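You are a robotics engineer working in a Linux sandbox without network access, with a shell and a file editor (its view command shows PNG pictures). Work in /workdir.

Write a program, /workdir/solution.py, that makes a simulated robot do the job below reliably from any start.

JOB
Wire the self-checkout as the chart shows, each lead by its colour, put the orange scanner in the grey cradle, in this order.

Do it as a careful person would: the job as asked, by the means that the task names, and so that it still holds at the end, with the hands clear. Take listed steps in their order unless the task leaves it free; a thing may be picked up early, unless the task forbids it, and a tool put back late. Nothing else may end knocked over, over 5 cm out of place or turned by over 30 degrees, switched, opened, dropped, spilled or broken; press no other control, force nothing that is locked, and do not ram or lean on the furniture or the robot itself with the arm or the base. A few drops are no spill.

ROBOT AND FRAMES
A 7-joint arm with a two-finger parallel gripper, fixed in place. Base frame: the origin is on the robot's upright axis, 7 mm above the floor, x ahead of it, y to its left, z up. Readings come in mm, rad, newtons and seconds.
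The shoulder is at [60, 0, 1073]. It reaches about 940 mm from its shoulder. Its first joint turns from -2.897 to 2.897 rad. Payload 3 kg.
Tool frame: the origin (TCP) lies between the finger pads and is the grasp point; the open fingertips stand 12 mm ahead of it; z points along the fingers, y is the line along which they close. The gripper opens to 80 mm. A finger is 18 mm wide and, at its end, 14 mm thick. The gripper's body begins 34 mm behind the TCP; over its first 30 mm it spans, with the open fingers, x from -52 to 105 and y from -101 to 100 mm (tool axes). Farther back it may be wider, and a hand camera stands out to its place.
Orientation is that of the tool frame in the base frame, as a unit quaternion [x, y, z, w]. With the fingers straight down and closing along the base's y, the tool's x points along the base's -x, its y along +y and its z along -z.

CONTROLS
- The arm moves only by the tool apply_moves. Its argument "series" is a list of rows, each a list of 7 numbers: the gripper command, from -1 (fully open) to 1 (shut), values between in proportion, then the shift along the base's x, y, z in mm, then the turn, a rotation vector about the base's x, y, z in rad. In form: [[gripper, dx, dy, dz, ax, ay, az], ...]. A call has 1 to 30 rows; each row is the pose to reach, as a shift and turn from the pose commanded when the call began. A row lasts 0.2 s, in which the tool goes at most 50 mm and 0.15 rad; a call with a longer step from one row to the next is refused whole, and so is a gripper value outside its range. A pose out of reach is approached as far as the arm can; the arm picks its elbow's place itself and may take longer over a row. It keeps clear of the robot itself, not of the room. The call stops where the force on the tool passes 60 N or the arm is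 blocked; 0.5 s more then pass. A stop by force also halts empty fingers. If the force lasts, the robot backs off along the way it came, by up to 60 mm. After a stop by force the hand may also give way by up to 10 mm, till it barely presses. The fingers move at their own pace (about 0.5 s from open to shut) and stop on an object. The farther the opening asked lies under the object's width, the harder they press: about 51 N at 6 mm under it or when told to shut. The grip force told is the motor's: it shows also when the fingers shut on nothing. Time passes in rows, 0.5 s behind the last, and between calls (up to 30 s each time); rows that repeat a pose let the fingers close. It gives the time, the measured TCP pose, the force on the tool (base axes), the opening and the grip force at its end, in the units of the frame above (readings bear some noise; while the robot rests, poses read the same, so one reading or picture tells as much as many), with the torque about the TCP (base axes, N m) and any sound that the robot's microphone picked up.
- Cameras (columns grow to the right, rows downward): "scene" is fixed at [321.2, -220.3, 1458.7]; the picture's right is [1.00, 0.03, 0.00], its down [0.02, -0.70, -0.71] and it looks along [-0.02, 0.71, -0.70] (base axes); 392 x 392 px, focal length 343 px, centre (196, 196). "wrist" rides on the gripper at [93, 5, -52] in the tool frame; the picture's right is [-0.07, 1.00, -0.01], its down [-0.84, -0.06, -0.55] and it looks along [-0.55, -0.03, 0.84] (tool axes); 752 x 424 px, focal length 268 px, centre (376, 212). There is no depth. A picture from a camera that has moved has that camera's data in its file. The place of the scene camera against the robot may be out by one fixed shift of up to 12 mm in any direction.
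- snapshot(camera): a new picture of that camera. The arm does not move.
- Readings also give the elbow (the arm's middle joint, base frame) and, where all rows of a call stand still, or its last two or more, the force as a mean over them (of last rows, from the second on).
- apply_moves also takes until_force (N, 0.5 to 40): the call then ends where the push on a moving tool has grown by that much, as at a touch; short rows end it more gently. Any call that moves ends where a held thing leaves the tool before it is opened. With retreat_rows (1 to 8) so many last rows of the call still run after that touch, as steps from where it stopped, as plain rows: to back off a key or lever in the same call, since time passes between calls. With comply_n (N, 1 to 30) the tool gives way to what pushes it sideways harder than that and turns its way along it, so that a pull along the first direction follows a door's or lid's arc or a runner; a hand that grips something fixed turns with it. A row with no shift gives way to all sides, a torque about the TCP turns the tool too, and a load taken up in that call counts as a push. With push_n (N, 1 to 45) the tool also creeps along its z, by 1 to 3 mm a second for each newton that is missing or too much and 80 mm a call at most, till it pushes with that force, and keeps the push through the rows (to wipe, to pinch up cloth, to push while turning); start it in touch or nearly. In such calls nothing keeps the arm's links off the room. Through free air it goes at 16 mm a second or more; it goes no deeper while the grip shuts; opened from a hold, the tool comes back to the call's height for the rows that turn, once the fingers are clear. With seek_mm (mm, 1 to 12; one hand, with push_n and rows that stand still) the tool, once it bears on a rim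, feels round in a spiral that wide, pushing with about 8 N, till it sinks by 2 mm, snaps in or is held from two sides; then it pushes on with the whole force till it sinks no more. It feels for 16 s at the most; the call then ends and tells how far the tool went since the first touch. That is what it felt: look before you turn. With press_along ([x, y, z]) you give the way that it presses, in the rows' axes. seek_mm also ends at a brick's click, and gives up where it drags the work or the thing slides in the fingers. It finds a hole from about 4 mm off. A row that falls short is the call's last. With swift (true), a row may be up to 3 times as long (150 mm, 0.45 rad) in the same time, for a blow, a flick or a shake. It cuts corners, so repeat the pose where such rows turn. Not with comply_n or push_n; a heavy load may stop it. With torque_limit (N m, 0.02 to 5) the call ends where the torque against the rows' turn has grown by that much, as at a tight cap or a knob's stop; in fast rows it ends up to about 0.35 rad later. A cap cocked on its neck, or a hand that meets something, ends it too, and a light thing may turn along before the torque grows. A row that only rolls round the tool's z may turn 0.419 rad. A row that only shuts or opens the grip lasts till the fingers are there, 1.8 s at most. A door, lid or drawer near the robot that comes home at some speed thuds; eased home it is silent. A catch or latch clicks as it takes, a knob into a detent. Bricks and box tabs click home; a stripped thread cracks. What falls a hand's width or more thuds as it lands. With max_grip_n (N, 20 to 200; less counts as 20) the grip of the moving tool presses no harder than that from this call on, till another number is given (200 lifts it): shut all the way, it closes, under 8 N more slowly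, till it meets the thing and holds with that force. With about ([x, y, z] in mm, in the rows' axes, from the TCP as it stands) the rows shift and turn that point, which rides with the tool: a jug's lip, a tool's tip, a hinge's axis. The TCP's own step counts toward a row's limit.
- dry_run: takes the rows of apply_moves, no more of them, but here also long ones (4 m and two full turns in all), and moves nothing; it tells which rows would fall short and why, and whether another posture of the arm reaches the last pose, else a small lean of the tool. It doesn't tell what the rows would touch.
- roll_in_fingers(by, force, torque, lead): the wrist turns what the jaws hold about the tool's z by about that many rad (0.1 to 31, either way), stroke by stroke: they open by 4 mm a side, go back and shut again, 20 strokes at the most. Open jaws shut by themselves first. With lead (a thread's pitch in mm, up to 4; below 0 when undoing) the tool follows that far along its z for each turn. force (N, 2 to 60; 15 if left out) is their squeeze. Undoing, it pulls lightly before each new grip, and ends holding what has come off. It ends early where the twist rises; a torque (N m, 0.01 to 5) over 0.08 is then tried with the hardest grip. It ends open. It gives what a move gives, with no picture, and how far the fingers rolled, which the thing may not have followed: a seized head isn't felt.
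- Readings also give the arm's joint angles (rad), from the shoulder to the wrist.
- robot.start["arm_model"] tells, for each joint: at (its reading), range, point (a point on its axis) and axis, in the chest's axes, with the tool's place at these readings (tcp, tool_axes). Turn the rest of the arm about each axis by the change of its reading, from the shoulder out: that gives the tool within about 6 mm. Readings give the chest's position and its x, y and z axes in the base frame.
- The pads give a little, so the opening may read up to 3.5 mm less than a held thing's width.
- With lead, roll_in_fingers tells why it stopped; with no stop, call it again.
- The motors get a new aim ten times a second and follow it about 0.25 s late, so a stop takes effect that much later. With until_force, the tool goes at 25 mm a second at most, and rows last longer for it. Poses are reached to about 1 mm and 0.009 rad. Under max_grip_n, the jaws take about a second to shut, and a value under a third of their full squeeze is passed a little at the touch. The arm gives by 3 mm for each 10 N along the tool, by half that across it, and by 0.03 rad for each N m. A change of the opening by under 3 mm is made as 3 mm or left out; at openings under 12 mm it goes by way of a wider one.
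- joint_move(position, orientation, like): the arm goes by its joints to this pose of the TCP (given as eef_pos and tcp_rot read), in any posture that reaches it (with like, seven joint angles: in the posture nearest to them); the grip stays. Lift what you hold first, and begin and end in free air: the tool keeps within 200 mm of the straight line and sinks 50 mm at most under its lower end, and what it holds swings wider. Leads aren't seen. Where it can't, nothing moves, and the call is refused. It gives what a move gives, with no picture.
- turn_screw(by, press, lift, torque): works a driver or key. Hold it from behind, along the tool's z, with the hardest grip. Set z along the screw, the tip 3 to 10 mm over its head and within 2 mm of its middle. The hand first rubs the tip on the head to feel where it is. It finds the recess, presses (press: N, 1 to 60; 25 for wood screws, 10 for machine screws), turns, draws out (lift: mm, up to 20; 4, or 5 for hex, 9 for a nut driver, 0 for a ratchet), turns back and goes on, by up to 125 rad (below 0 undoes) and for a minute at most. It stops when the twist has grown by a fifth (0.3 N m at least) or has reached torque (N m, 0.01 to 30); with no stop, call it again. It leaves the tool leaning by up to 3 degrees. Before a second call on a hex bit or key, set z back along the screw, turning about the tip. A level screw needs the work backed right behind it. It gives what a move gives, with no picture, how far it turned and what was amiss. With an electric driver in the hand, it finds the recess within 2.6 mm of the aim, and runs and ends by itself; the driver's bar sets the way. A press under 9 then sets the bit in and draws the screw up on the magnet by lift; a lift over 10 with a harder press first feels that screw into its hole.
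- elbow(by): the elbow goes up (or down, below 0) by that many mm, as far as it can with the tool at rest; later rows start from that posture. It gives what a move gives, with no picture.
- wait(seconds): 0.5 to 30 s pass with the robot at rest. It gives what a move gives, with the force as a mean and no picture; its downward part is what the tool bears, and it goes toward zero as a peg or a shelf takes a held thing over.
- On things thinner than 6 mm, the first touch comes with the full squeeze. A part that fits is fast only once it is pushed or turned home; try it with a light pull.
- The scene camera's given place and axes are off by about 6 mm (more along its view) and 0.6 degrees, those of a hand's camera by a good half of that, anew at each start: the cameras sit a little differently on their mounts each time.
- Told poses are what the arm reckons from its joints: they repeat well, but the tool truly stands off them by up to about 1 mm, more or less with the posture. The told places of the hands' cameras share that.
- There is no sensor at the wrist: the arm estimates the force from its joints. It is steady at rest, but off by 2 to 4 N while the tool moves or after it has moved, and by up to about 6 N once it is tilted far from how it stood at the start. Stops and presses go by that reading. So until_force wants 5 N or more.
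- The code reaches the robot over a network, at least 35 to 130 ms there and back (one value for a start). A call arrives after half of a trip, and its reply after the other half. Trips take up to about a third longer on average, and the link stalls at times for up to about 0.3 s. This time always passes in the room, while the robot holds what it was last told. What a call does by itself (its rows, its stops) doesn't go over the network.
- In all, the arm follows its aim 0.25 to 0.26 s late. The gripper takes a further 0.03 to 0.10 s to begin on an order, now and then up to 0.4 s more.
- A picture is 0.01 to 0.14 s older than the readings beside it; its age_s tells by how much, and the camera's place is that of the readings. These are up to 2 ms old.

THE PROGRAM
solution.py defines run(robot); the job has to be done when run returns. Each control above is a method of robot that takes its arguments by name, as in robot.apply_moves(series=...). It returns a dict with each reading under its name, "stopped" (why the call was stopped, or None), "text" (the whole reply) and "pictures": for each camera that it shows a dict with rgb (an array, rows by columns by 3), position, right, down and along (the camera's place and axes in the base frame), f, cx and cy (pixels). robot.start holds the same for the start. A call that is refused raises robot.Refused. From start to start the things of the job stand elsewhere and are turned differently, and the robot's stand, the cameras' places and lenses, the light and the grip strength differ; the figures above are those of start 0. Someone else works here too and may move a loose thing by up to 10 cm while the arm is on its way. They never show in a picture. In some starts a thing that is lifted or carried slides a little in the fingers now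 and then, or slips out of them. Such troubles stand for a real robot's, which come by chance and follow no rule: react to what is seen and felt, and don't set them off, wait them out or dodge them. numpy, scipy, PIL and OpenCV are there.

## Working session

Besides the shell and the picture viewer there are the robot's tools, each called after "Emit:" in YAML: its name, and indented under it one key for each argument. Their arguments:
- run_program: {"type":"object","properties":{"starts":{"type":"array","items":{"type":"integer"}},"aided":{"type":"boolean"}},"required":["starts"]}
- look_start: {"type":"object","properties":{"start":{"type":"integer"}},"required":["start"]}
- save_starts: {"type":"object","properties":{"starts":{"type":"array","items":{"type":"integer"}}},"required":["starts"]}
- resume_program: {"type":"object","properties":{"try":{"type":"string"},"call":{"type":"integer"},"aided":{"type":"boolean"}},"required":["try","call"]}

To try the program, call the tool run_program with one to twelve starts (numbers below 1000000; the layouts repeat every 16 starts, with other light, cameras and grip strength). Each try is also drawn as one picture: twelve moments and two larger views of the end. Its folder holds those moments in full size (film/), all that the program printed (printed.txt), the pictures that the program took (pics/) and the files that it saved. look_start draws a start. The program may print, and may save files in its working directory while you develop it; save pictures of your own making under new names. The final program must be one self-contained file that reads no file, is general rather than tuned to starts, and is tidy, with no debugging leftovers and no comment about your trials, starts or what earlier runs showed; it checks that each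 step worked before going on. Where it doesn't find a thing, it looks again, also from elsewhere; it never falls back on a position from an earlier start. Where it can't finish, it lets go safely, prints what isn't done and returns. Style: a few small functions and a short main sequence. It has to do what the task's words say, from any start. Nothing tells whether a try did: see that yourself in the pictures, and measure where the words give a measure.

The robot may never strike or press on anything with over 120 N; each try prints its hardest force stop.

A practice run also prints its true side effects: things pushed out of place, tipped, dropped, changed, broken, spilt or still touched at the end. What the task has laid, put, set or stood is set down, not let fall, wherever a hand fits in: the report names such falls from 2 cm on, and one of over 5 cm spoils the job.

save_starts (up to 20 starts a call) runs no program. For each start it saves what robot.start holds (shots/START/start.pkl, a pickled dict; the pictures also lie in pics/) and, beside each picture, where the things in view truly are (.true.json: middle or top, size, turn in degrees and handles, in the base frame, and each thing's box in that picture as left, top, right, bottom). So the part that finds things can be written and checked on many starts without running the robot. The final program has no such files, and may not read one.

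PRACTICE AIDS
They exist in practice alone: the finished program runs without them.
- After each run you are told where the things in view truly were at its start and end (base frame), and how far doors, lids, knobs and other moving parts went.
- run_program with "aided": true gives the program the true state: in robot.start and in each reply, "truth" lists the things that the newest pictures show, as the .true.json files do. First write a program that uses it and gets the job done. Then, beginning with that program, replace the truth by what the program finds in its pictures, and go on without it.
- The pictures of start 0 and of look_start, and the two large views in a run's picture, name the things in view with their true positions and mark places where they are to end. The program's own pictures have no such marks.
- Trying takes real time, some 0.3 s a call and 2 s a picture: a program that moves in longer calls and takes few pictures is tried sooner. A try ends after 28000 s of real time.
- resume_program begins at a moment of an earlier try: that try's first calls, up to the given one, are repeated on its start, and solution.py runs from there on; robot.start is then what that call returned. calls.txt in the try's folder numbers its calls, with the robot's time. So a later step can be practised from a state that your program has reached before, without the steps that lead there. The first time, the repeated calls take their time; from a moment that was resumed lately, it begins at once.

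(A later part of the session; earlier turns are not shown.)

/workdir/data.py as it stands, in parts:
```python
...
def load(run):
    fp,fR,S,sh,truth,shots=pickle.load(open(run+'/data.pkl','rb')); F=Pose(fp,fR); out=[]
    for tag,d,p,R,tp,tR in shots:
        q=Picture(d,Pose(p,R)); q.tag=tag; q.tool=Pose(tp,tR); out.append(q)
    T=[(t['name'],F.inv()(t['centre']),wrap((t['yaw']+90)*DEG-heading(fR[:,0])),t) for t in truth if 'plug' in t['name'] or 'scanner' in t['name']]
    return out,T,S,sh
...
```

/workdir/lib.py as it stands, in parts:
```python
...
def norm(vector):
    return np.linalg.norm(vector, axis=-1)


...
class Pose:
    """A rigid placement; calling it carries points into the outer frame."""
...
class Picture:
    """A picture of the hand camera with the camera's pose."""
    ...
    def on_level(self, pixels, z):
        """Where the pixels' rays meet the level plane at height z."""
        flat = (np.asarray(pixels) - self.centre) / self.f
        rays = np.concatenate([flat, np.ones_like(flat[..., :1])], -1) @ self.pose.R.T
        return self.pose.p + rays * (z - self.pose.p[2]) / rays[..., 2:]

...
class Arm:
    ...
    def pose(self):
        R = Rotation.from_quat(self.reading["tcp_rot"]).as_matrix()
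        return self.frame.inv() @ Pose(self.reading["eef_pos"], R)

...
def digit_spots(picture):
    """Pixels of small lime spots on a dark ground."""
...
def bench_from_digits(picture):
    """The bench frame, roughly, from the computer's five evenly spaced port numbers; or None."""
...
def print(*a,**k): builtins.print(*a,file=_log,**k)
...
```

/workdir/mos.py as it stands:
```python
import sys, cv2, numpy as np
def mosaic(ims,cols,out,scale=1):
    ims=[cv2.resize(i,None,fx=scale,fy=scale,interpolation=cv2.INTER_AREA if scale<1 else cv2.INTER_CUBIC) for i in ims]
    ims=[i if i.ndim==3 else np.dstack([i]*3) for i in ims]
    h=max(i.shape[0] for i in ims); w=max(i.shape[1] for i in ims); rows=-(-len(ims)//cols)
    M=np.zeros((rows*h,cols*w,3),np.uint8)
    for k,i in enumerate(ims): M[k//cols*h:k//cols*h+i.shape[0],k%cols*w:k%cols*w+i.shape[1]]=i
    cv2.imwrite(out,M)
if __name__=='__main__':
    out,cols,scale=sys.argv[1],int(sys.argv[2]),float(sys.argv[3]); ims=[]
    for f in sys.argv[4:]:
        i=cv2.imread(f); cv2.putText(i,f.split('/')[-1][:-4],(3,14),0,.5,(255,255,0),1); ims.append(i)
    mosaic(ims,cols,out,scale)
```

```bash
cd /workdir && cat src/f_plan* src/dev_log* ; cat sm lg pv.py ov.py off.py ed.py mk; ls runs | tail -15
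```

```text
# ---------------------------------------------------------------- where the hand fits

FINGERTIP = 12
FINGER = np.vstack([lattice((-9, 0, 9), np.linspace(inner, outer, 3), [z]) for z, inner, outer in
                    ((12, 0, 14), (7, 0, 14), (2, 0, 15), (-4, 0, 16), (-10, 0, 17), (-22, 10, 27), (-34, 20, 36))])
PALM = np.vstack([lattice(np.linspace(-31, 31, 9), np.linspace(-102, 102, 18), (-34, -50)),
                  lattice((-31, 31), np.linspace(-102, 102, 12), (-70, -95)),
                  lattice((-52, -42), (-30, 0, 30), (-40, -60, -90)),
                  lattice((50, 70, 90, 106), (-32, -10, 10, 32), (-42, -70))])

PINCH = 20  # the opening round a cable

# The tool's pose on a thing. The fingers go down by entry farther along it, comb other cables
# aside, shut, and draw it along its length by each of draws, out from under those cables.
Hold = namedtuple("Hold", "tool opening entry draws")


def fingers(opening):
    right = FINGER + opening / 2 * Y
    return np.vstack([right, right * [1, -1, 1]])


def tips_at(place, height, R):
    """The tool's pose over the place, with the fingers' lowest point at that height."""
    return Pose([place[0], place[1], height - (FINGER @ R.T)[:, 2].min()], R)


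def fits(poses, opening, boxes, margin=2):
    """Whether the hand keeps clear of the boxes in all these poses."""
    points = np.vstack([pose(np.vstack([fingers(opening), PALM])) for pose in poses])
    return all((abs(pose.inv()(points)) - half).max(1).min() > margin for pose, half in boxes)


def way_down(pose):
    return [pose.shifted(up * Z) for up in (0, 10, 20, 45, 80)]


def workable(arm, *poses):
    """Whether the arm can go down to each pose, and from one to the other without unwinding its wrist."""
    return (all(abs(arm.bearing_and_roll(pose)[1]) < 158 * DEG for pose in poses)
            and abs(arm.swing(poses[0], poses[-1])) < 215 * DEG
            and arm.reaches(*(pose.shifted(up * Z) for pose in poses for up in (0, 85))))


def finger_places(scene, colour, thing):
    """Yields cost, place along the thing, the tips' height and the rest of a hold, by the cables that lie there."""
    length, width, _ = HALF[colour]
    clutter, others, nose = scene.clutter(colour, thing), scene.clutter(colour), length + TIP[colour] + 4

    @cache
    def beside(along, opening):
        ys = np.linspace(width + 2, opening / 2 + 15, 9)
        return scene.cover(clutter, thing(lattice(along + np.linspace(-11, 11, 12), np.r_[ys, -ys], [0])))

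    @cache
    def across(rear, front):
        top = lattice(np.linspace(rear, front, 30), np.linspace(3 - width, width - 3, 7), [HALF[colour][2]])
        return scene.cover(others, thing(top), 0)

    if colour == SCANNER:
        alongs, heights, slacks, entries = (-10, 0, -22), (12.5,), (8, 4), (0, -15, 15, -30, 30, -45, 45, -60, 70)
    else:
        alongs, heights, slacks, entries = (-3, -8, 1), (1.2, 4.7), (6, 3), (0, -12, 12, -24, 24)
    for along, height, slack, entry in product(alongs, heights, slacks, entries):
        opening, down = 2 * (width + slack), along + entry
        cost = (beside(down, opening) + 0.3 * beside(along, opening)) * (400 if height < 4 else 70)
        cost += 400 * across(down - 11, down + 11) + 7 * abs(entry) / length
        cost += 3 * alongs.index(along) + 12 * heights.index(height) + 4 * slacks.index(slack)
        draws = [along - nose] * bool(down < nose and across(down, nose))
        draws += [along + length] * bool(colour == SCANNER and down > -length and across(-length, down))
        yield cost + 10 * len(draws), along, height, (opening, entry, draws)


def hand_turns(arm, colour, thing, goal):
    """Yields cost and the tool's axes on the thing, where the arm reaches it here and at the goal."""
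    tilts = [(0, tilt) for tilt in (0, 10, 18, 28)] + [(180, -tilt) for tilt in (0, 10, 18) if colour != SCANNER]
    for side, tilt in tilts:
        tool = Pose(10 * Z - 4 * X, hand(side * DEG, tilt * DEG))
        if workable(arm, thing @ tool, goal @ tool):
            yield 0.4 * abs(abs(tilt) - 10) + abs(arm.swing(thing @ tool, goal @ tool)) / (8 * DEG), tool.R


def plan_hold(scene, colour, thing, goal, tries):
    """The best way to hold the thing and bring it to the goal, or None; after many tries a poorer way will do."""
    boxes, (_, width, half_height) = scene.obstacles(thing), HALF[colour]
    limit = 35 + 6 * tries - 30 * scene.bench.tries_at(thing.p)
    places = [place for place in finger_places(scene, colour, thing) if place[0] < limit]
    options = product(hand_turns(scene.bench.arm, colour, thing, goal), places)
    for (_, R), (cost, along, height, rest) in sorted(options, key=lambda pair: pair[0][0] + pair[1][0]):
        hold = Hold(tips_at([along, 0], height - half_height, R), *rest)
        here = way_down(thing @ hold.tool.shifted(hold.entry * X))
        here += [pose for draw in [0, *hold.draws] for pose in way_down(thing @ hold.tool.shifted(draw * X))]
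        if fits(here, hold.opening, boxes, 3) and fits([goal @ hold.tool], 2 * width + 5, boxes, 1):
            print("HOLD", colour, round(cost), along, height, *rest, "side", round(R[0, 0]), "tilt", round(np.arccos(-R[2, 2]) / DEG))  # DEV
            return hold
    return None


def pinches(scene, colour, ends):
    """Yields cost and pose where the fingers can take a cable, the plug that it tows and the length left behind."""
    clutter, others, ys = scene.clutter(), scene.clutter(colour), np.linspace(9, PINCH / 2 + 15, 7)
    for cable, plug in ends:
        for at, skew in product(range(3, len(cable) - 2, 2), (0, -25, 25)):
            spot = Pose(cable[at], turn((heading(cable[at - 2] - cable[at + 2]) + skew * DEG) * Z))
            crowd = (scene.cover(clutter, spot(lattice(np.linspace(-11, 11, 8), np.r_[ys, -ys], [0])))
                     + scene.cover(others, spot(lattice(np.linspace(-20, 20, 16), (-6, 0, 6), [0]))))
            cost = 500 * crowd + 1.2 * at + 0.2 * abs(skew) + 30 * scene.bench.tries_at(spot.p)
            yield cost, spot, plug, CABLE_LENGTH - at * CABLE_STEP - norm(plug - cable[0]) - 20


def pulls(scene, colour, plug, pinched):
    """Shifts of a pinched place on the cable, those first that bring the plug best into the open."""
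    shifts = np.array([turn(way * DEG * Z) @ X * far for way in range(0, 360, 15) for far in (50, 80, 120, 170, 230, 300)])
    ends = pinched + shifts
    towed = ends + (plug - ends) * np.minimum(norm(plug - pinched) / norm(plug - ends), 1)[:, None]
    room, clutter = lattice(*[np.linspace(-40, 40, 21)] * 2, [0]), scene.clutter(colour) + 0.3 * scene.clutter()
    cost = sum(scene.awkwardness(places) + 200 * scene.cover(clutter, places[:, None] + room)
               + np.maximum(40 - norm(places - plug), 0) for places in (towed, (towed + plug + shifts) / 2))
    order = np.argsort(cost + 0.25 * norm(shifts) + 0.4 * scene.awkwardness(ends))
    return shifts[order][ends[order, 1] > scene.bench.edge + 30]


def plan_drag(scene, colour, ends):
    """Where the fingers take a lead and where they leave it, to tow one of its ends into the open."""
    bench, boxes = scene.bench, scene.obstacles()
    anchors = [bench.seat(socket)(-25 * X) for socket in bench.filled(colour)]
    for cost, spot, plug, slack in sorted(pinches(scene, colour, ends), key=lambda way: way[0]):
        for tilt, side in product((0, 15, -15, 28), (0, np.pi)):
            R = hand(heading(spot.R[:, 0]) + side, tilt * DEG)
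            start = tips_at(spot.p - 9 * R[:, 2], 0.5, R)
            if not (fits(way_down(start), PINCH, boxes, 3) and workable(bench.arm, start)):
                continue
            for shift in pulls(scene, colour, plug, spot.p):
                end = start.shifted(shift)
                if (all(norm(end.p - anchor) < slack for anchor in anchors) and fits(way_down(end), PINCH, boxes)
                        and fits([start.shifted(shift / 2)], 5, bench.housings) and workable(bench.arm, start, end)):
                    print("DRAG", colour, round(cost), "slack", round(slack), spot.p[:2].round(), shift[:2].round(), "tilt", tilt)  # DEV
                    return start, end
    raise Trouble(f"there is no room for the hand at the {colour} lead")


def shoves(scene, scanner):
    """Yields cost, point of contact, outward normal there and the shift, for ways to push the scanner into the open."""
    length, width, _ = HALF[SCANNER]
    contacts = [(15 * abs(part), [part * length, side * width, 0], side * Y) for side in (-1, 1) for part in (0, -0.9, 0.9)]
    contacts += [(10, [end * length, 0, 0], end * X) for end in (-1, 1)]
    body = scanner(lattice(np.linspace(-length, length, 7), (3 - width, 0, width - 3), [0]))
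    room = scanner(lattice(np.linspace(-length, length, 20), np.linspace(-width - 25, width + 25, 20), [0]))
    clutter, boxes = scene.clutter(SCANNER), scene.obstacles(scanner)
    for (cost, contact, normal), veer, far in product(contacts, (0, -18, 18, -35, 35), (45, 70, 100)):
        shift = turn(veer * DEG * Z) @ scanner.R @ -normal * far
        swept = np.vstack([body + part * shift for part in (0.25, 0.5, 0.75, 1, 1.25)])
        cost += scene.awkwardness(scanner(contact) + shift) + 200 * (swept[:, 1].min() < scene.bench.edge)
        cost += 0.1 * far + 0.2 * abs(veer) + 150 * scene.cover(clutter, room + shift) + 30 * scene.bench.tries_at(scanner(contact))
        cost += 15 * sum((abs(pose.inv()(swept)) < half).all(1).any() for pose, half in boxes + scene.bench.housings)
        yield cost, scanner(contact), scanner.R @ normal, shift


def plan_shove(scene, scanner):
    """Where the shut fingers begin and end a push that frees the scanner."""
    bench, boxes = scene.bench, scene.obstacles(scanner)
    yaws = [heading(scanner.R[:, 0]) + quarter * 90 * DEG for quarter in (1, 3, 0, 2)] + [90 * DEG, -90 * DEG]
    for cost, contact, normal, shift in sorted(shoves(scene, scanner), key=lambda way: way[0]):
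        for tilt, yaw in product((0, 15, 25, 35), yaws):
            start = tips_at(contact, 8, hand(yaw, tilt * DEG))
            tips = start(fingers(0))
            start = start.shifted((2.5 - ((tips[tips[:, 2] < 2 * HALF[SCANNER][2]] - contact) @ normal).min()) * normal)
            path = [start.shifted(part * shift) for part in (0, 0.3, 0.6, 1)]
            if fits(way_down(start), 0, boxes) and fits(path, 0, bench.housings) and workable(bench.arm, start, path[-1]):
                print("SHOVE", round(cost), scanner.inv()(contact), shift, "yaw", round(yaw / DEG), "tilt", tilt)  # DEV
                return start, path[-1]
    raise Trouble("there is no room for the hand at the scanner")


import time, pickle
np.set_printoptions(precision=2, suppress=True, linewidth=160)
import builtins
_log=open('log.txt','w',buffering=1)
def print(*a,**k): builtins.print(*a,file=_log,**k)
import os
RES=eval(open('/workdir/resume.txt').read()) if os.path.exists('/workdir/resume.txt') else None
if RES: RES['cal']=pickle.load(open('/workdir/runs/'+RES['run']+'/cal.pkl','rb'))
def dev_resume(arm):
    if not RES: return
    fp,fR,cp,cR,S,table,hues,edge=RES['cal'][:8]; st=RES['cal'][8]
    arm.mount=Pose(st['eef_pos'],Rotation.from_quat(st['tcp_rot']).as_matrix()).inv()@arm.told_camera(st['pictures']['wrist'])
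    arm.frame=Pose(fp,fR); arm.camera_fix=Pose(cp,cR); arm.opening=0 if arm.reading['grip_force']>10 else arm.width
    b=Bench.__new__(Bench); b.arm=arm; b.sockets=S; b.edge=edge; b.touched=[]; b.scanner_in=False
    b.wiring=dict(zip([s for s in SOCKETS if s!='port 3'],'red yellow red yellow green blue green blue'.split()))
    b.plugged={SOCKETS[int(k)]:b.wiring[SOCKETS[int(k)]] for k in RES['in']}
    b.housings=[(Pose([S[name][0],(front+back)/2,0]),np.array([half,(back-front)/2,top])) for name,half,front,back,top in HOUSINGS]
    b.palette=Palette.__new__(Palette); b.palette.table=table; b.palette.hues=hues
    pickle.dump(RES['cal'],open('cal.pkl','wb'))
    for k,c in enumerate(RES.get('steps',[])):
        try: step(b,c,k) if c in undone(b) else 0
        except Trouble as t: print('Trying again:',t); free_hand(b)
    exec(RES.get('code',''),globals(),dict(b=b,arm=arm)); b.look_down(0,-220,330); dev_end(b,b.wiring,b.scanner_in)
    return True
class Logged:
    def __init__(s, robot):
        s.r=robot; s.start={**(RES['cal'][8] if RES else {}),**{k:v for k,v in robot.start.items() if not RES or k!='pictures'}}; s.Refused=robot.Refused; s.n=0; s.truth=robot.start.get('truth'); s.quiet=False
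    def __getattr__(s, name):
        def call(**kw):
            t0=time.time()
            try: r=getattr(s.r,name)(**kw)
            except s.r.Refused as e:
                print('   REFUSED',name,e,kw if name!='apply_moves' else ''); raise
            s.n+=1
            if r.get('truth'): s.truth=r['truth']
            if name in('snapshot',): print(f'   #{s.n} snap {kw["camera"]} {r.get("taken")}')
            elif name=='dry_run': print(r['text'])
            else:
                known=('t:','eef_pos','tcp_rot','force:','ft_torque','grip_','joint','elbow','chest','mean force')
                extra=[l for l in r['text'].split('\n') if not l.startswith(known)]
                print(f'   #{s.n} {name[:5]} t={r["t"]} ({time.time()-t0:.1f}) p={np.round(s.arm.frame.inv()(r["eef_pos"]),1).tolist()} F={np.round(r["force"]@s.arm.frame.R,1).tolist()} w={r["grip_width"]}/{r["grip_force"]}',{k:v for k,v in kw.items() if k not in("series","position","orientation","like","press_along")},len(kw.get('series',[])),*extra)
            return r
        return call
def dev_true(arm,colour):
    out=[]
    for t in arm.robot.truth or []:
        if t['name'] in (colour+' plug',colour+' scanner'):
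            y=(t['yaw']+90)*DEG-heading(arm.frame.R[:,0]); R=turn(y*Z)
            out.append((Pose(arm.frame.inv()(t['centre'])+{'blue':-1.5,'orange':0}.get(colour,.5)*R[:,0],R),t))
    return out
def dev_truth(arm,tag,colour,pose,score):
    T=dev_true(arm,colour); s=f'  ~{tag} {colour} at {pose.p.round(1).tolist()} pitch {np.arcsin(pose.R[2,0])/DEG:.1f} score {score:.2f}'
    if T:
        p,t=min(T,key=lambda a:norm(a[0].p-pose.p)); s+=f" true-off {pose.inv()(p.p).round(1).tolist()} dyaw {wrap(heading(p.R[:,0])-heading(pose.R[:,0]))/DEG:.0f} tilt {t['tilt']} h {t['foot_top_z'][1]-t['foot_top_z'][0]:.0f}"
    print(s)
def dev_scene(scene):
    print('  scene',*[f"{c[0]}({t.p[0]:.0f},{t.p[1]:.0f},{heading(t.R[:,0])/DEG:.0f}/{t.score*100:.0f})" for c in HUES for t in scene.things[c]])
_kept=[]
def dev_keep(arm,view,tag,colour,expected):
    _kept.append((tag,arm.robot.n,colour,arm.pose.p,arm.pose.R,expected.p,expected.R,[(a.p,a.R,t) for a,t in dev_true(arm,colour)])); pickle.dump(_kept,open('kept.pkl','wb'))
def dev_cal(bench):
    arm=bench.arm; pickle.dump((arm.frame.p,arm.frame.R,arm.camera_fix.p,arm.camera_fix.R,bench.sockets,bench.palette.table,bench.palette.hues,bench.edge,dict(arm.robot.start)),open('cal.pkl','wb'))
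def dev_end(bench,wiring,done):
    arm=bench.arm; Scene(bench)
    for k,c in wiring.items(): dev_truth(arm,'END '+k,c,bench.seat(k),0)
    dev_truth(arm,'END cradle',SCANNER,bench.cradled(),0)
    print('RESULT',len(bench.plugged),done,arm.reading['t']); builtins.print('RESULT',len(bench.plugged),done)
#!/usr/bin/env python3
# compact story of runs
import sys,re
for run in sys.argv[1:]:
    out=[];n=0
    for l in open(run+'/log.txt'):
        m=re.match(r' +#(\d+)',l); n=int(m[1]) if m else n
        if m:
            for k in ('pop','thud','crack'):
                if k in l: out.append('<'+k+'>')
            f=re.search(r'passed its limit at (\d+)',l)
            if f: out.append(f'<STOP {f[1]}N #{n}>')
            if 'out of reach' in l: out.append('<reach>')
        elif re.match(r'NEXT|WIDTH|ROCK|SLID|ONTOP|HOLD|SHOVE|PUSH|Trying|CRADLE|RESULT|SETDOWN|DRAG|FETCH|ROLL|Not done| +REFUSED',l):
            l=re.sub(r'np.float64\((.*?)\)',r'\1',l.strip())
            if not l.startswith('CRADLE'): l=re.sub(r'-?\d+\.\d*',lambda m:str(round(float(m[0]))),l)
            l=re.sub(r' +',' ',l).replace('[ ','[').replace(' ]',']').replace('Trying again: ',f'!#{n} ').replace(' []','').replace('side 1 tilt ','A').replace('side -1 tilt ','B').replace('the ','').replace('card ','')
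            l=re.sub(r'^HOLD \w+','H',l); l=re.sub(r' [67]\](.*) t \d+',r']\1',l); l=l.replace('NEXT',f'#{n}')
            if l.startswith('PUSH'): l='ok' if l.endswith('1') else l
            out.append(l[:64])
    print(run.split('/')[-1],' | '.join(out))
#!/bin/bash
grep -vE "snap (wrist|scene)" | sed -E 's/stops so far: [0-9]+, the hardest at [0-9]+ N//; s/; the commanded pose.*//; s/ \([0-9.]+\) / /; s/ \{\} / /; s/, / /g; s/the force on the tool//; s/\(the readings.*//'
# pv.py cols scale run:n,n run:n ... : the wrist pictures at or before those calls
import sys,os,cv2,pf,glob
from mos import mosaic
ims=[]
for a in sys.argv[3:]:
    r,ns=a.split(':'); k,s=r.split('_')
    for n in map(int,ns.split(',')):
        n,f=pf.file(glob.glob(f'runs/{int(k):03d}_start{s}*')[0],n)
        i=cv2.imread(f)[:370].copy(); cv2.putText(i,f'{s}:{n}',(3,24),0,.8,(255,255,255),2); ims.append(i)
mosaic(ims,int(sys.argv[1]),'v/a.png',float(sys.argv[2]))
# mosaic of a run's overview pictures: ov.py run [first last cols scale]
import sys,glob,json,cv2,numpy as np
from mos import mosaic
run=sys.argv[1]; a,b,cols,scale=(list(map(float,sys.argv[2:]))+[0,1e9,4,.5][len(sys.argv)-2:])
fs=sorted(glob.glob(run+'/pics/*_wrist.png'),key=lambda f:int(f.split('/')[-1].split('_')[0]))
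J=[json.load(open(f[:-4]+'.json')) for f in fs]
z=np.array([j['position'][2] for j in J]); top=np.sort(z[14:])[-2]
ims=[];last=None
for f,h in zip(fs,z):
    n=int(f.split('/')[-1].split('_')[0])
    if abs(h-top)<8 and a<=n<=b:
        i=cv2.imread(f)[20:370]
        g=cv2.GaussianBlur(i,(0,0),4).astype(int)
        if last is not None and (abs(g-last).max(2)>18).sum()<2500: continue
        last=g; i=i.copy(); cv2.putText(i,str(n),(3,24),0,.9,(255,255,255),2); ims.append(i)
print(len(ims)); mosaic(ims[:24],int(cols),'v/a.png',scale)
# offline bench from a run's cal.pkl and pictures
from lib import *
import lib,pf,pickle,json,glob,types
from mos import mosaic
def bench_of(run):
    n=int(run.split('start')[1].split('_')[0]); f=f'shots/{n%16}/start.pkl'
    c=pickle.load(open(run+'/cal.pkl','rb')); fp,fR,cp,cR,S,table,hues,edge=c[:8]
    st=c[8] if len(c)>8 else pickle.load(open(f,'rb'))
    arm=Arm(types.SimpleNamespace(start=st,truth=None)); arm.frame=Pose(fp,fR); arm.camera_fix=Pose(cp,cR)
    b=Bench.__new__(Bench); b.arm=arm; b.sockets=S; b.plugged={}; b.edge=edge; b.run=run
    b.housings=[(Pose([S[name][0],(front+back)/2,0]),np.array([half,(back-front)/2,top])) for name,half,front,back,top in HOUSINGS]
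    b.palette=Palette.__new__(Palette); b.palette.table=table; b.palette.hues=hues
    return b
def pic(b,n):
    f=pf.file(b.run,n)[1][:-4]; j=json.load(open(f+'.json')); j['rgb']=cv2.imread(f+'.png')[...,::-1].copy()
    return Picture(j,b.arm.told_camera(j)@b.arm.camera_fix)
def scene_of(b,n):
    p=pic(b,n); b.arm.look=lambda:p; return Scene(b)
def sub(path,a,b,new):
    path='/workdir/src/'+path+'.py'; s=open(path).read(); i=s.index(a); j=s.index(b,i) if b else len(s); open(path,'w').write(s[:i]+new+s[j:])
def rep(path,a,b):
    path='/workdir/src/'+path+'.py'; s=open(path).read(); assert a in s,(path,a); open(path,'w').write(s.replace(a,b))
#!/bin/bash
cd /workdir; cat src/a_base.py src/b_arm.py src/c_survey.py src/d_see.py src/e_bench.py src/f_plan.py src/g_act.py src/dev_log.py > solution.py; cp solution.py lib.py; sed -i "s/^_log=open.*/import sys; _log=sys.stdout/" lib.py; python3 -c "import lib"
018_start49
019_start49
020_start49
021_start49
022_start49
023_start33
023_start53
023_start57
023_start58
023_start59
023_start60
023_start61
023_start62
023_start63
023_start71
```

```bash
cd /workdir && cat runs/023_start63/log.txt | cut -c1-330 | head -70; ls runs/023_start63/pics | head -50
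```

```text
   #1 joint t=3.1 (2.2) p=[228.4, 417.1, 1012.7] F=[-1.2, 1.6, 1.6] w=80.0/0.1 {} 0
   #2 snap wrist 
   #3 joint t=4.7 (1.1) p=[-22.4, -99.4, 193.4] F=[-0.0, -0.1, 1.9] w=80.0/0.0 {} 0
   #4 snap wrist 
   #5 joint t=6.2 (1.1) p=[361.2, 333.8, 1013.1] F=[-0.6, 1.3, 0.5] w=80.0/0.0 {} 0
   #6 snap wrist 
   #7 joint t=7.9 (1.2) p=[-23.3, -99.6, 194.0] F=[-0.2, -0.1, 1.2] w=80.0/0.1 {} 0
   #8 snap wrist 
   #9 joint t=9.5 (1.1) p=[75.7, 450.0, 1012.2] F=[0.0, 0.0, 1.3] w=80.0/0.0 {} 0
   #10 snap wrist 
   #11 joint t=11.9 (1.6) p=[-24.4, -99.4, 194.6] F=[0.3, -0.8, 1.8] w=80.0/0.0 {} 0
   OFF [-1.5  -0.14  0.78] [0.21 0.06 0.19]
   #12 apply t=13.4 (1.3) p=[-22.9, -99.1, 193.3] F=[0.2, -1.4, 1.9] w=80.0/0.0 {} 1
   #13 snap wrist 
   #14 joint t=15.5 (1.4) p=[474.3, 175.1, 1013.2] F=[0.1, 2.9, 1.7] w=80.0/0.1 {} 0
   #15 snap wrist 
   #16 joint t=18.9 (2.3) p=[-115.9, 414.4, 1012.9] F=[0.3, -0.5, 2.0] w=80.0/0.1 {} 0
   #17 snap wrist 
   #18 joint t=23.2 (3.1) p=[499.7, -93.8, 1012.8] F=[0.4, 1.9, 0.8] w=80.0/0.1 {} 0
   #19 snap wrist 
   REFUSED joint_move it found no way there; nothing moved {'position': [-321.65465559965895, 238.8306970654289, 1012.9000000000001], 'like': [2.5795860706836047, -0.30402733780388846, 0.0029796467746338365, 2.626716113248422, 0.0016464404394441233, 0.609472779370086, -0.0013124655477785635], 'orientation': [0.9558998181159577, 
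   #20 apply t=25.7 (1.9) p=[311.7, -17.1, 1013.9] F=[0.1, 0.3, 1.2] w=80.0/0.0 {} 24 out of reach, approached as far as the arm can: row 6 (row 6: joint 2, 4 at its end (1 is at the shoulder); short by 18.0 mm and 0.052 rad)
   #21 joint t=29.6 (3.2) p=[266.4, 510.6, 1012.6] F=[1.6, 0.0, 1.5] w=80.0/0.0 {} 0
   #22 snap wrist 
   #23 joint t=30.9 (1.0) p=[-22.7, -99.2, 193.8] F=[-1.9, 0.4, 2.0] w=80.0/0.0 {} 0
   #24 snap wrist 
   #25 joint t=32.4 (1.0) p=[428.0, 408.4, 1012.8] F=[-0.4, 1.3, 2.5] w=80.0/0.2 {} 0
   #26 snap wrist 
   #27 joint t=33.6 (0.8) p=[-22.6, -99.3, 193.8] F=[-0.1, 0.4, 2.7] w=80.0/0.0 {} 0
   #28 snap wrist 
   #29 joint t=35.2 (1.2) p=[78.5, 549.4, 1013.4] F=[-0.8, -1.0, 1.2] w=80.0/0.0 {} 0
   #30 snap wrist 
   #31 joint t=38.3 (2.1) p=[565.7, 215.6, 1012.7] F=[-0.9, -0.3, 1.5] w=80.0/0.1 {} 0
   #32 snap wrist 
   #33 joint t=42.1 (2.5) p=[-154.1, 506.6, 1012.9] F=[0.7, 0.0, 1.5] w=80.0/0.0 {} 0
   #34 snap wrist 
   #35 joint t=45.9 (2.8) p=[598.6, -114.9, 1012.4] F=[0.0, -0.1, -0.4] w=80.0/0.1 {} 0
   #36 snap wrist 
   REFUSED joint_move it found no way there; nothing moved {'position': [-406.4223568440276, 291.88196307996867, 1012.9000000000001], 'like': [2.5791614309436435, -0.011909380915738817, 0.003314478897110422, 2.3073431549933745, 0.00020724163789344024, 0.6367296095927669, -0.0002710089177479648], 'orientation': [0.955899818115957
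   #37 apply t=49.8 (2.8) p=[309.7, 2.3, 1013.3] F=[0.3, 1.3, 1.4] w=80.0/0.1 {} 28 out of reach, approached as far as the arm can: row 9 (row 9: joint 2, 4 at its end (1 is at the shoulder); short by 37.0 mm and 0.087 rad)
   #38 joint t=52.6 (2.1) p=[202.0, 352.3, 1012.5] F=[0.9, -0.2, 2.3] w=80.0/0.0 {} 0
   #39 snap wrist 
   #40 joint t=54.5 (1.3) p=[-22.5, -99.0, 193.6] F=[-1.9, -0.7, 1.9] w=80.0/0.0 {} 0
   #41 snap wrist 
   #42 joint t=56.4 (1.2) p=[313.6, 281.9, 1012.9] F=[0.1, 1.0, 1.5] w=80.0/0.1 {} 0
   #43 snap wrist 
   #44 joint t=58.3 (1.2) p=[-23.7, -99.3, 193.1] F=[-0.6, 0.6, 2.0] w=80.0/0.1 {} 0
   #45 snap wrist 
   #46 joint t=60.2 (1.3) p=[72.7, 379.5, 1013.7] F=[0.5, 0.4, 1.5] w=80.0/0.1 {} 0
   #47 snap wrist 
   #48 joint t=62.1 (1.3) p=[-22.9, -99.1, 193.4] F=[-1.4, -1.4, 0.5] w=80.0/0.1 {} 0
   #49 snap wrist 
   #50 joint t=64.1 (1.3) p=[409.5, 148.2, 1013.7] F=[0.6, 1.7, 2.0] w=80.0/0.0 {} 0
   #51 snap wrist 
   REFUSED joint_move it found no way there; nothing moved {'position': [-88.43298270599361, 349.995674220309, 1012.9000000000001], 'like': [1.9716032402346657, -0.5457011618115549, -1.46672230486732e-05, 2.829421418056603, 6.297483066933918e-05, 0.6484423515319115, -0.00016206091670092532], 'orientation': [0.8291255727414856, -
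   #52 apply t=69.4 (3.6) p=[-87.5, 350.5, 1012.7] F=[0.5, -0.3, 2.5] w=80.0/0.1 {} 14
   #53 snap wrist 
   #54 joint t=75.8 (4.2) p=[431.6, -79.2, 1013.1] F=[1.2, 1.1, 1.1] w=80.0/0.1 {} 0
   #55 snap wrist 
   REFUSED joint_move it found no way there; nothing moved {'position': [-262.3172647286009, 201.69481085525106, 1012.9000000000001], 'like': [2.580230199860503, -0.545702199121145, 0.0024824836294386346, 2.829420825298505, 0.002197657015869758, 0.6484434769416944, -0.0016955060666763893], 'orientation': [0.9558998181159577, -0.
   #56 apply t=78.2 (1.7) p=[313.0, -30.8, 1013.4] F=[0.2, 0.0, 0.0] w=80.0/0.1 {} 22 out of reach, approached as far as the arm can: row 4 (row 4: joint 2, 4 at its end (1 is at the shoulder); short by 8.0 mm and 0.035 rad)
Not done: the computer was not found
   #57 apply t=78.9 (0.5) p=[312.9, -30.6, 1013.3] F=[0.1, 0.1, 0.2] w=80.0/0.0 {} 1
   #58 apply t=80.1 (0.8) p=[312.2, -30.1, 1053.5] F=[-1.9, 0.9, -1.4] w=80.0/0.0 {} 3
000_scene.json
000_scene.png
000_wrist.json
000_wrist.png
002_wrist.json
002_wrist.png
004_wrist.json
004_wrist.png
007_wrist.json
007_wrist.png
009_wrist.json
009_wrist.png
011_wrist.json
011_wrist.png
015_wrist.json
015_wrist.png
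017_wrist.json
017_wrist.png
020_wrist.json
020_wrist.png
022_wrist.json
022_wrist.png
027_wrist.json
027_wrist.png
030_wrist.json
030_wrist.png
032_wrist.json
032_wrist.png
034_wrist.json
034_wrist.png
036_wrist.json
036_wrist.png
039_wrist.json
039_wrist.png
041_wrist.json
041_wrist.png
044_wrist.json
044_wrist.png
049_wrist.json
049_wrist.png
051_wrist.json
051_wrist.png
053_wrist.json
053_wrist.png
056_wrist.json
056_wrist.png
058_wrist.json
058_wrist.png
060_wrist.json
060_wrist.png
```

```bash
cd /workdir && cat > t11.py <<'E'
from lib import *
import json
from mos import mosaic
ims=[]
for n in (2,4):
    f=f'runs/023_start63/pics/{n:03d}_wrist'; j=json.load(open(f+'.json')); j['rgb']=cv2.imread(f+'.png')[...,::-1].copy()
    axes=np.column_stack([j['right'],j['down'],j['along']]); p=Picture(j,Pose(j['position'],axes))
    s=digit_spots(p); print(s, bench_from_digits(p))
    i=j['rgb'][...,::-1].copy()
    for x,y in s: cv2.circle(i,(int(x),int(y)),14,(255,255,255),1)
    ims.append(i)
mosaic(ims,2,'v/a.png',1)
E
python3 t11.py
```

```text
[[181.43 138.93]
 [137.7  185.92]
 [283.5  195.67]
 [178.   198.5 ]
 [152.14 202.22]
 [176.28 204.28]
 [236.38 233.84]
 [265.88 239.97]
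 [294.25 246.97]
 [749.08 245.73]
 [321.74 252.88]
 [348.47 259.41]
 [361.19 262.36]
 [581.7  338.65]
 [309.85 389.16]
 [583.75 421.92]] <lib.Pose object at 0x7f4a989439d0>
[[245.56  97.19]
 [199.5  112.55]
 [183.5  157.5 ]
 [190.54 206.96]
 [215.19 207.75]
 [154.48 211.19]
 [294.83 223.86]
 [334.09 224.29]
 [374.81 225.84]
 [415.41 226.41]
 [465.96 229.12]
 [494.5  233.83]
 [221.28 268.61]
 [458.56 410.26]] None
```

View /workdir/v/a.png

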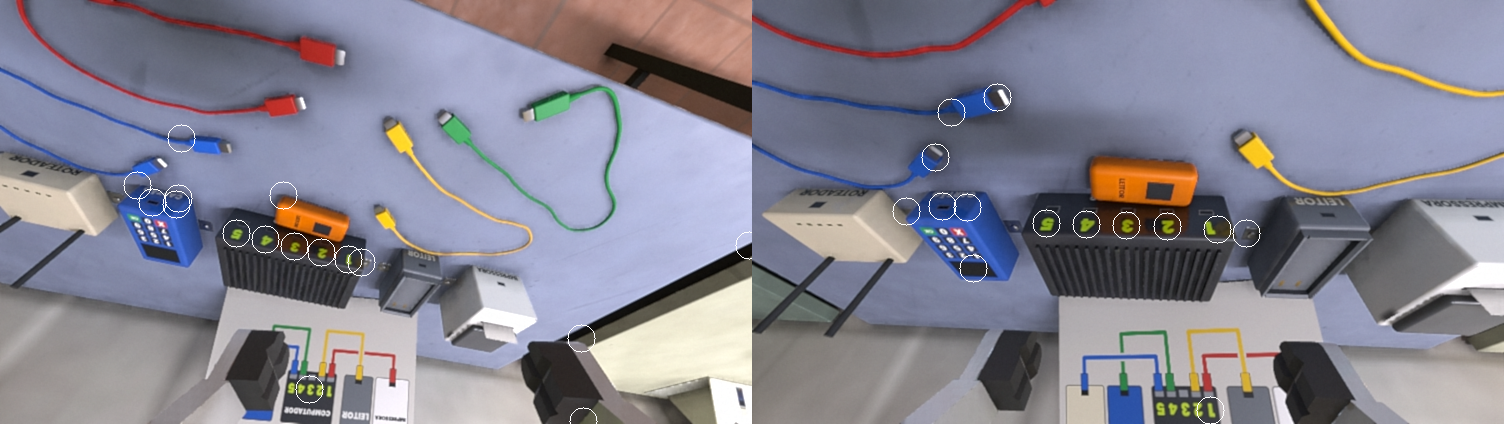

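```bash
cd /workdir && cat > t11.py <<'E'
from lib import *
import lib,json,glob,sys
def load(f):
    j=json.load(open(f+'.json')); j['rgb']=cv2.imread(f+'.png')[...,::-1].copy()
    axes=np.column_stack([j['right'],j['down'],j['along']]); return Picture(j,Pose(j['position'],axes))
def ds(picture,floor,thr):
    rgb = cv2.GaussianBlur(picture.rgb.astype(np.float32), (0, 0), 1)
    red, green, blue = cv2.split(rgb)
    lime = cv2.morphologyEx(np.maximum(np.minimum(green, 1.4 * red) - blue,floor), cv2.MORPH_TOPHAT, np.ones((21, 21)))
    count, labels, stats, centres = cv2.connectedComponentsWithStats(np.uint8((lime > thr) & (green > 0.75 * red)))
    spots, usual = [], np.median(green)
    for (x, y, w, h, area), centre in zip(stats[1:], centres[1:]):
        around = green[max(y - 4, 0):y + h + 4, max(x - 4, 0):x + w + 4]
        if 4 <= area < 900 and max(w, h) < 50 and np.percentile(around, 45) < 0.62 * usual:
            spots.append(centre)
    return np.reshape(spots, (-1, 2))
def mis(picture,sp):
    eye = picture.pose.p
    spots = picture.on_level(sp, eye[2] - 1) - eye
    least=1
    for first, last in combinations(spots, 2):
        span = norm(last - first)
        gaps = norm(np.linspace(first, last, 5)[:, None] - spots) / span
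        row, misfit = spots[gaps.argmin(1)], gaps.min(1).max()
        middle = row.mean(0) * 160 / span
        if misfit<least and 100<norm(middle)<900: least=misfit
    return least
seen={}
for r in sorted(glob.glob('runs/*')):
    fs=sorted(glob.glob(r+'/pics/*_wrist.png'))
    if len(fs)>5 and fs[1].endswith('002_wrist.png') and open(r+'/log.txt').readline().startswith('   #1 joint t=') and 'p=[-2' in ''.join(open(r+'/log.txt').readlines()[2:4]): seen[r.split('start')[1]]=[load(f[:-4]) for f in fs[1:3]]
print(len(seen))
for floor,thr in ((-999,16),(0,16),(0,12),(0,25),(0,35),(0,50)):
    M=np.array([[mis(p,ds(p,floor,thr)) for p in v] for v in seen.values()]); N=np.array([[len(ds(p,floor,thr)) for p in v] for v in seen.values()])
    print(floor,thr,(M>0.03).sum(0),np.sort(M.ravel())[-5:].round(3).tolist(),N.max(),N.mean(),[k for k,m in zip(seen,M) if m.max()>0.03])
E
python3 t11.py
```

```text
Traceback (most recent call last):
  File "/workdir/t11.py", line 31, in <module>
    if len(fs)>5 and fs[1].endswith('002_wrist.png') and open(r+'/log.txt').readline().startswith('   #1 joint t=') and 'p=[-2' in ''.join(open(r+'/log.txt').readlines()[2:4]): seen[r.split('start')[1]]=[load(f[:-4]) for f in fs[1:3]]
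                                                         ~~~~^^^^^^^^^^^^^^
FileNotFoundError: [Errno 2] No such file or directory: 'runs/003_start11/log.txt'
```

```bash
cd /workdir && grep -n -B12 -A3 "ROCK" runs/023_start62/log.txt | ./lg | cut -c1-250 | head -70
```

```text
59-   #48 apply t=64.0 p=[216.9 -59.5 19.2] F=[1.2 0.2 -0.6] w=16.3/16.7 {'max_grip_n': 20} 1
60-   #49 apply t=64.8 p=[216.8 -59.4 19.2] F=[1.2 0.4 -0.6] w=16.1/28.2 {'max_grip_n': 200} 1
61-   #50 apply t=66.0 p=[216.8 -59.6 54.3] F=[0.5 -0.8 -1.5] w=16.1/27.7 3
62-   #51 apply t=70.3 p=[79.1 -64.0 72.0] F=[0.1 0.3 -0.9] w=16.3/28.2 18
64-  ~expected blue at [79.2 -56.0 60.1] pitch -0.0 score 0.88 true-off [0.1 -0.4 0.1] dyaw 1 tilt 90 h 14
65-  ~held blue at [79.5 -54.9 60.6] pitch 0.0 score 0.88 true-off [-1.0 0.0 -0.4] dyaw -0 tilt 90 h 14
66-   #53 apply t=72.1 p=[80.2 -45.1 55.9] F=[0.8 -1.1 -1.5] w=16.3/27.8 2
67-   #54 apply t=73.5 p=[79.9 -40.9 41.8] F=[1.1 0.5 -1.1] w=16.3/28.2 {'until_force': 8} 4
68-   #55 apply t=76.0 p=[80.2 -32.5 41.6] F=[0.8 0.7 -1.0] w=16.3/28.0 {'until_force': 9} 12 stopped in row 9:  changed by as much as was asked
69-   #56 apply t=78.7 p=[80.3 -25.3 41.9] F=[-1.6 -18.9 2.9] w=16.3/28.1 {'until_force': 32} 10
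70-   #57 apply t=80.5 p=[80.0 -23.8 42.2] F=[-4.8 -44.1 10.3] w=16.1/28.0 {'push_n': 45} 6 heard: snap
71:ROCK 45 [0.06 0.16 0.33]
72-   #58 apply t=81.4 p=[80.0 -23.5 42.1] F=[-3.0 -46.7 10.8] w=16.3/28.0 1
73-PUSH [0.06 0.45 0.23] 1
74-   #59 apply t=83.3 p=[80.0 -23.5 42.1] F=[0.5 0.8 -0.9] w=22.1/0.0 1
--
131-   #101 apply t=163.1 p=[319.5 -174.6 14.7] F=[0.2 1.3 -0.5] w=16.3/28.0 {'max_grip_n': 200} 1
132-   #102 apply t=164.3 p=[319.7 -174.9 49.8] F=[1.6 0.8 -1.5] w=16.3/28.3 3
133-   #103 apply t=167.6 p=[345.0 -58.2 67.1] F=[1.0 0.4 -1.5] w=16.3/28.3 13 heard: thud thud
135-  ~expected blue at [345.1 -55.2 59.5] pitch 0.1 score 0.82 true-off [0.0 0.3 -0.3] dyaw 1 tilt 88 h 16
136-  ~held blue at [344.9 -54.7 59.7] pitch -1.5 score 0.82 true-off [-0.4 0.2 -0.5] dyaw 1 tilt 88 h 16
137-   #105 apply t=169.3 p=[345.3 -39.9 51.4] F=[1.2 -0.2 -1.4] w=16.3/28.0 2
138-   #106 apply t=170.8 p=[345.3 -35.3 37.2] F=[1.5 0.7 -1.5] w=16.3/27.8 {'until_force': 8} 4
139-   #107 apply t=172.6 p=[345.3 -29.3 37.9] F=[0.1 1.5 1.1] w=16.3/27.8 {'until_force': 9} 12 stopped in row 6:  changed by as much as was asked
140-   #108 apply t=185.3 p=[344.2 -24.3 38.6] F=[0.3 0.4 -1.4] w=16.3/28.5 {'push_n': 12 'seek_mm': 4} 4 the tool went since the first touch: [2.0 4.0 0.5] stopped in row 4: it sank and bears again or is held from two sides
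141-   #109 apply t=187.6 p=[345.2 -21.8 38.5] F=[-3.6 -24.0 4.8] w=16.3/28.2 {'until_force': 32} 8
142-   #110 apply t=189.4 p=[345.6 -19.8 38.1] F=[-11.3 -44.2 10.8] w=16.3/28.0 {'push_n': 45} 6 heard: snap
143:ROCK 45 [ 1.44 -1.05 -0.5 ]
144-   #111 apply t=190.3 p=[345.7 -19.3 38.0] F=[-14.0 -49.0 12.2] w=16.6/27.9 1
145-PUSH [ 1.57 -0.48 -0.6 ] 1
146-   #112 apply t=192.5 p=[345.7 -19.2 37.8] F=[0.7 -0.4 -0.9] w=22.3/0.1 1
--
164-   #124 apply t=210.5 p=[-83.3 -271.6 14.2] F=[-0.2 0.8 -1.0] w=17.3/19.2 {'max_grip_n': 200} 1
165-   #125 apply t=211.7 p=[-83.4 -271.4 49.1] F=[1.3 0.3 -1.9] w=17.3/19.0 3
166-   #126 apply t=218.6 p=[200.0 -59.1 68.1] F=[0.5 0.2 -0.1] w=17.3/18.6 30
168-  ~expected green at [200.0 -56.1 59.5] pitch -0.0 score 0.89 true-off [-0.7 0.3 -0.3] dyaw 0 tilt 90 h 12
169-  ~held green at [200.0 -55.2 60.3] pitch -1.3 score 0.89 true-off [-1.7 0.3 -1.1] dyaw -0 tilt 90 h 12
170-   #128 apply t=220.3 p=[200.1 -35.9 51.9] F=[0.2 -0.2 -0.7] w=17.3/19.1 2
171-   #129 apply t=221.8 p=[200.1 -31.7 38.1] F=[-0.4 0.1 -0.4] w=17.3/18.5 {'until_force': 8} 4
172-   #130 apply t=223.9 p=[200.3 -25.3 38.4] F=[1.1 0.3 -1.5] w=17.3/18.5 {'until_force': 9} 9 stopped in row 8:  changed by as much as was asked
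173-   #131 apply t=231.2 p=[199.3 -24.8 39.2] F=[1.5 0.1 -1.7] w=17.3/18.7 {'push_n': 12 'seek_mm': 4} 4 the tool went since the first touch: [-0.3 1.0 0.8] stopped in row 4: it sank and bears again or is held from two sides
174-   #132 apply t=233.4 p=[200.3 -20.2 39.1] F=[-0.8 -22.3 3.7] w=17.3/18.7 {'until_force': 32} 8
175-   #133 apply t=235.3 p=[200.3 -17.8 38.5] F=[-5.9 -44.1 9.4] w=17.3/19.2 {'push_n': 45} 6 heard: snap
176:ROCK 45 [ 0.91  0.98 -0.7 ]
177-   #134 apply t=236.1 p=[200.3 -16.6 38.2] F=[-6.5 -47.7 10.7] w=17.5/19.7 1
178-PUSH [ 0.97  2.18 -1.  ] 1
179-   #135 apply t=238.4 p=[200.2 -16.6 38.2] F=[1.2 0.4 -0.6] w=23.5/0.0 1
--
196-   #147 apply t=255.7 p=[-51.0 -167.1 14.5] F=[0.7 -0.1 -1.2] w=17.3/28.2 {'max_grip_n': 200} 1
197-   #148 apply t=257.0 p=[-51.2 -167.7 50.0] F=[1.4 0.4 -1.9] w=17.3/27.8 3
198-   #149 apply t=260.8 p=[40.1 -59.4 68.4] F=[0.4 1.4 0.1] w=17.3/28.3 16
200-  ~expected green at [40.1 -56.4 59.8] pitch 0.0 score 1.05 true-off [-0.8 0.2 -0.6] dyaw 1 tilt 90 h 12
201-  ~held green at [40.3 -55.9 60.2] pitch 0.5 score 1.05 true-off [-1.3 0.4 -1.0] dyaw 0 tilt 90 h 12
202-   #151 apply t=262.6 p=[40.4 -36.2 52.1] F=[0.7 0.0 -1.5] w=17.3/27.6 2
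203-   #152 apply t=264.0 p=[40.6 -32.2 38.8] F=[2.3 0.7 -0.5] w=17.3/28.7 {'until_force': 8} 4
204-   #153 apply t=266.3 p=[40.2 -25.3 38.4] F=[1.6 2.9 0.3] w=17.3/27.9 {'until_force': 9} 9 stopped in row 8:  changed by as much as was asked
205-   #154 apply t=274.2 p=[39.5 -24.5 39.5] F=[0.4 0.3 -1.0] w=17.3/28.1 {'push_n': 12 'seek_mm': 4} 4 the tool went since the first touch: [0.0 1.0 1.0] stopped in row 4: it sank and bears again or is held from two sides
206-   #155 apply t=276.5 p=[39.8 -20.0 38.7] F=[0.4 -18.7 1.8] w=17.3/28.1 {'until_force': 32} 8
207-   #156 apply t=278.3 p=[39.8 -18.3 38.6] F=[-0.4 -43.8 10.6] w=17.3/28.0 {'push_n': 45} 6 heard: snap
208:ROCK 45 [ 0.36  0.67 -0.9 ]
209-   #157 apply t=279.2 p=[39.9 -18.1 38.6] F=[-1.1 -49.2 12.5] w=17.3/27.8 1
210-PUSH [ 0.42  0.89 -0.9 ] 1
211-   #158 apply t=281.3 p=[39.8 -18.0 38.7] F=[0.0 -0.1 -1.2] w=23.3/0.1 1
--
263-   #192 apply t=330.3 p=[-171.2 -141.3 14.9] F=[1.4 0.4 -0.6] w=17.3/16.3 {'max_grip_n': 20} 1
264-   #193 apply t=331.7 p=[-171.2 -141.3 14.9] F=[1.3 0.5 -0.6] w=17.3/27.8 {'max_grip_n': 200} 1
265-   #194 apply t=332.9 p=[-171.2 -142.0 49.9] F=[0.8 0.0 -1.6] w=17.3/27.8 3
266-   #195 apply t=337.4 p=[-40.2 -59.2 68.5] F=[-0.1 0.6 -0.8] w=17.3/27.9 19
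268-  ~expected yellow at [-40.2 -56.2 59.9] pitch 0.0 score 1.04 true-off [0.2 -0.2 -0.7] dyaw -0 tilt 90 h 12
269-  ~held yellow at [-39.8 -55.8 59.8] pitch 0.9 score 1.04 true-off [-0.2 0.2 -0.6] dyaw 0 tilt 90 h 12
```

```bash
cd /workdir && for r in runs/023_*; do echo $r $(grep -m1 -oE "w=0\.[0-9]/[0-9.]+" $r/log.txt) "|" $(grep -E "max_grip_n': 200" $r/log.txt | grep -oE "w=[0-9.]+/[0-9.]+" | sed 's/w=//'); done; for r in runs/014_*; do echo $r $(grep -m1 -oE "w=0\.[0-9]/[0-9.]+" $r/log.txt) "|" $(grep -B1 "~expected" -B2 $r/log.txt | grep -oE "w=[0-9.]+/[0-9.]+" | sed 's/w=//'); done; sed -n 160,165p runs/023_start62/log.txt | ./lg
```

```text
runs/023_start33 w=0.0/21.3 | 43.7/41.0 16.3/42.1 16.3/42.2 17.0/42.4 31.7/0.1 29.8/0.0 31.4/0.1 31.7/0.0 31.7/0.0 31.7/0.1 17.3/41.7 17.0/42.3 17.0/42.1 17.0/42.1 31.7/0.0 31.7/0.0 17.3/42.0 43.7/41.3
runs/023_start53 w=0.0/27.1 | 16.0/51.1 16.0/50.6 16.8/52.5 16.8/53.2 16.8/53.4 16.8/47.8 16.8/48.0 16.8/47.4 43.2/52.4
runs/023_start57 w=0.0/20.4 | 43.6/25.6 16.5/18.9 16.5/18.2 17.5/17.8 17.5/17.9 17.5/17.9 17.5/18.3 17.5/17.5 17.5/17.5 17.5/17.8 18.2/25.6 17.5/18.0 17.5/17.9 43.6/26.1
runs/023_start58 w=0.0/25.2 | 43.6/39.3 16.2/39.8 16.2/39.8 17.2/39.9 17.2/40.2 17.2/40.3 17.2/40.3 17.2/40.1 17.2/39.1 43.6/39.4
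runs/023_start59 w=0.0/20.7 | 16.3/18.3 16.3/26.9 17.1/27.1 17.1/26.8 17.1/27.4 17.1/26.5 17.1/27.0 17.5/26.8 43.7/26.4
runs/023_start60 w=0.0/33.6 | 16.1/44.2 16.1/44.3 16.9/44.4 16.9/43.7 16.9/43.6 16.9/43.5 16.9/44.1 16.9/44.7 43.7/42.9
runs/023_start61 w=0.0/30.4 | 43.7/37.4 16.4/39.2 16.0/39.1 17.2/39.0 17.2/39.4 17.2/38.5 17.2/39.5 17.2/39.4 17.2/39.0 43.7/38.6 43.7/37.7
runs/023_start62 w=0.0/21.7 | 16.1/28.2 16.3/28.0 17.3/19.2 17.3/28.2 17.3/27.8 17.3/28.1 43.7/27.5
runs/023_start63 |
runs/023_start71 w=0.0/30.1 | 16.2/39.0 16.2/39.0 16.9/39.0 17.1/39.2 16.9/39.1 17.1/38.7 17.1/39.1 17.1/38.7 59.8/0.1 59.6/0.1 43.7/38.9
runs/014_start48 w=0.0/27.3 | 16.4/36.7 16.4/37.0 17.0/37.3 17.0/36.7 17.0/37.2 17.0/36.9 17.0/37.1 17.0/36.7 43.7/37.1
runs/014_start49 w=0.0/36.6 | 17.1/47.8 16.1/48.3 16.1/48.7 17.1/47.6 17.1/48.3 17.1/48.2 17.1/47.6 17.1/47.9 17.1/48.0 43.7/47.7
runs/014_start50 w=0.0/23.4 | 16.3/32.5 16.3/32.1 17.0/31.9 17.3/31.7 17.3/32.2 17.3/31.9 17.3/31.9 17.3/32.0 43.5/31.6
runs/014_start51 w=0.0/27.7 | 17.1/37.2 16.2/37.1 16.2/37.3 16.2/36.9 16.2/37.6 16.5/36.7 16.2/36.9 17.1/37.5 17.1/37.1 17.1/37.3 17.1/37.6 17.1/36.8 17.1/37.0 43.8/36.8
runs/014_start52 w=0.0/20.5 | 16.3/30.0 16.0/30.1 16.7/30.2 16.3/29.9 17.3/30.0 17.0/29.9 17.3/30.0 17.3/30.1 17.3/29.7 17.3/30.3 43.9/29.9
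runs/014_start54 w=0.0/47.2 | 43.3/66.5 16.8/66.4 16.0/66.1 16.0/66.3 16.0/66.2 16.0/66.5 16.0/66.2 16.8/65.7 16.8/66.2 16.8/65.7 16.8/65.9 16.8/65.6 43.3/66.0
runs/014_start55 w=0.0/42.3 | 16.3/55.6 17.0/55.1 15.9/54.9 17.0/54.9 17.0/54.5 17.0/54.7 17.4/54.8 17.0/54.5 43.7/55.0
runs/014_start56 w=0.0/30.5 | 43.6/41.2 16.3/41.3 16.1/41.0 16.1/40.4 16.3/40.6 16.9/40.9 16.9/41.2 17.2/40.7 16.9/41.1 16.9/40.9 17.2/40.9 43.6/41.2
  ~hover green at [-79.9 -272.3 6.0] pitch 0.0 score 0.97 true-off [-1.0 0.0 -0.8] dyaw 1 tilt 90 h 12
   #121 apply t=205.9 p=[-83.2 -271.5 40.9] F=[-0.3 0.6 -1.3] w=30.5/0.1 2
   #122 apply t=208.4 p=[-83.4 -271.7 14.2] F=[-0.2 0.9 -1.0] w=30.5/0.0 {'until_force': 7} 9
   #123 apply t=209.6 p=[-83.3 -271.6 14.2] F=[-0.2 0.8 -1.1] w=17.3/18.3 {'max_grip_n': 20} 1
   #124 apply t=210.5 p=[-83.3 -271.6 14.2] F=[-0.2 0.8 -1.0] w=17.3/19.2 {'max_grip_n': 200} 1
   #125 apply t=211.7 p=[-83.4 -271.4 49.1] F=[1.3 0.3 -1.9] w=17.3/19.0 3
```

```bash
cd /workdir && sed -i "s/if len(fs)>5 and /if len(fs)>5 and os.path.exists(r+'\/log.txt') and /" t11.py && time python3 t11.py
```

```text
1
-999 16 [0 1] [0.009, 0.04] 16 15.0 ['63']
0 16 [0 1] [0.012, 0.035] 8 7.5 ['63']
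0 12 [0 1] [0.008, 0.037] 9 8.0 ['63']
0 25 [0 0] [0.011, 0.012] 11 9.0 []
0 35 [0 0] [0.011, 0.011] 10 9.0 []
0 50 [0 0] [0.009, 0.012] 10 10.0 []
real	0m0.660s
user	0m0.744s
sys	0m0.102s
```

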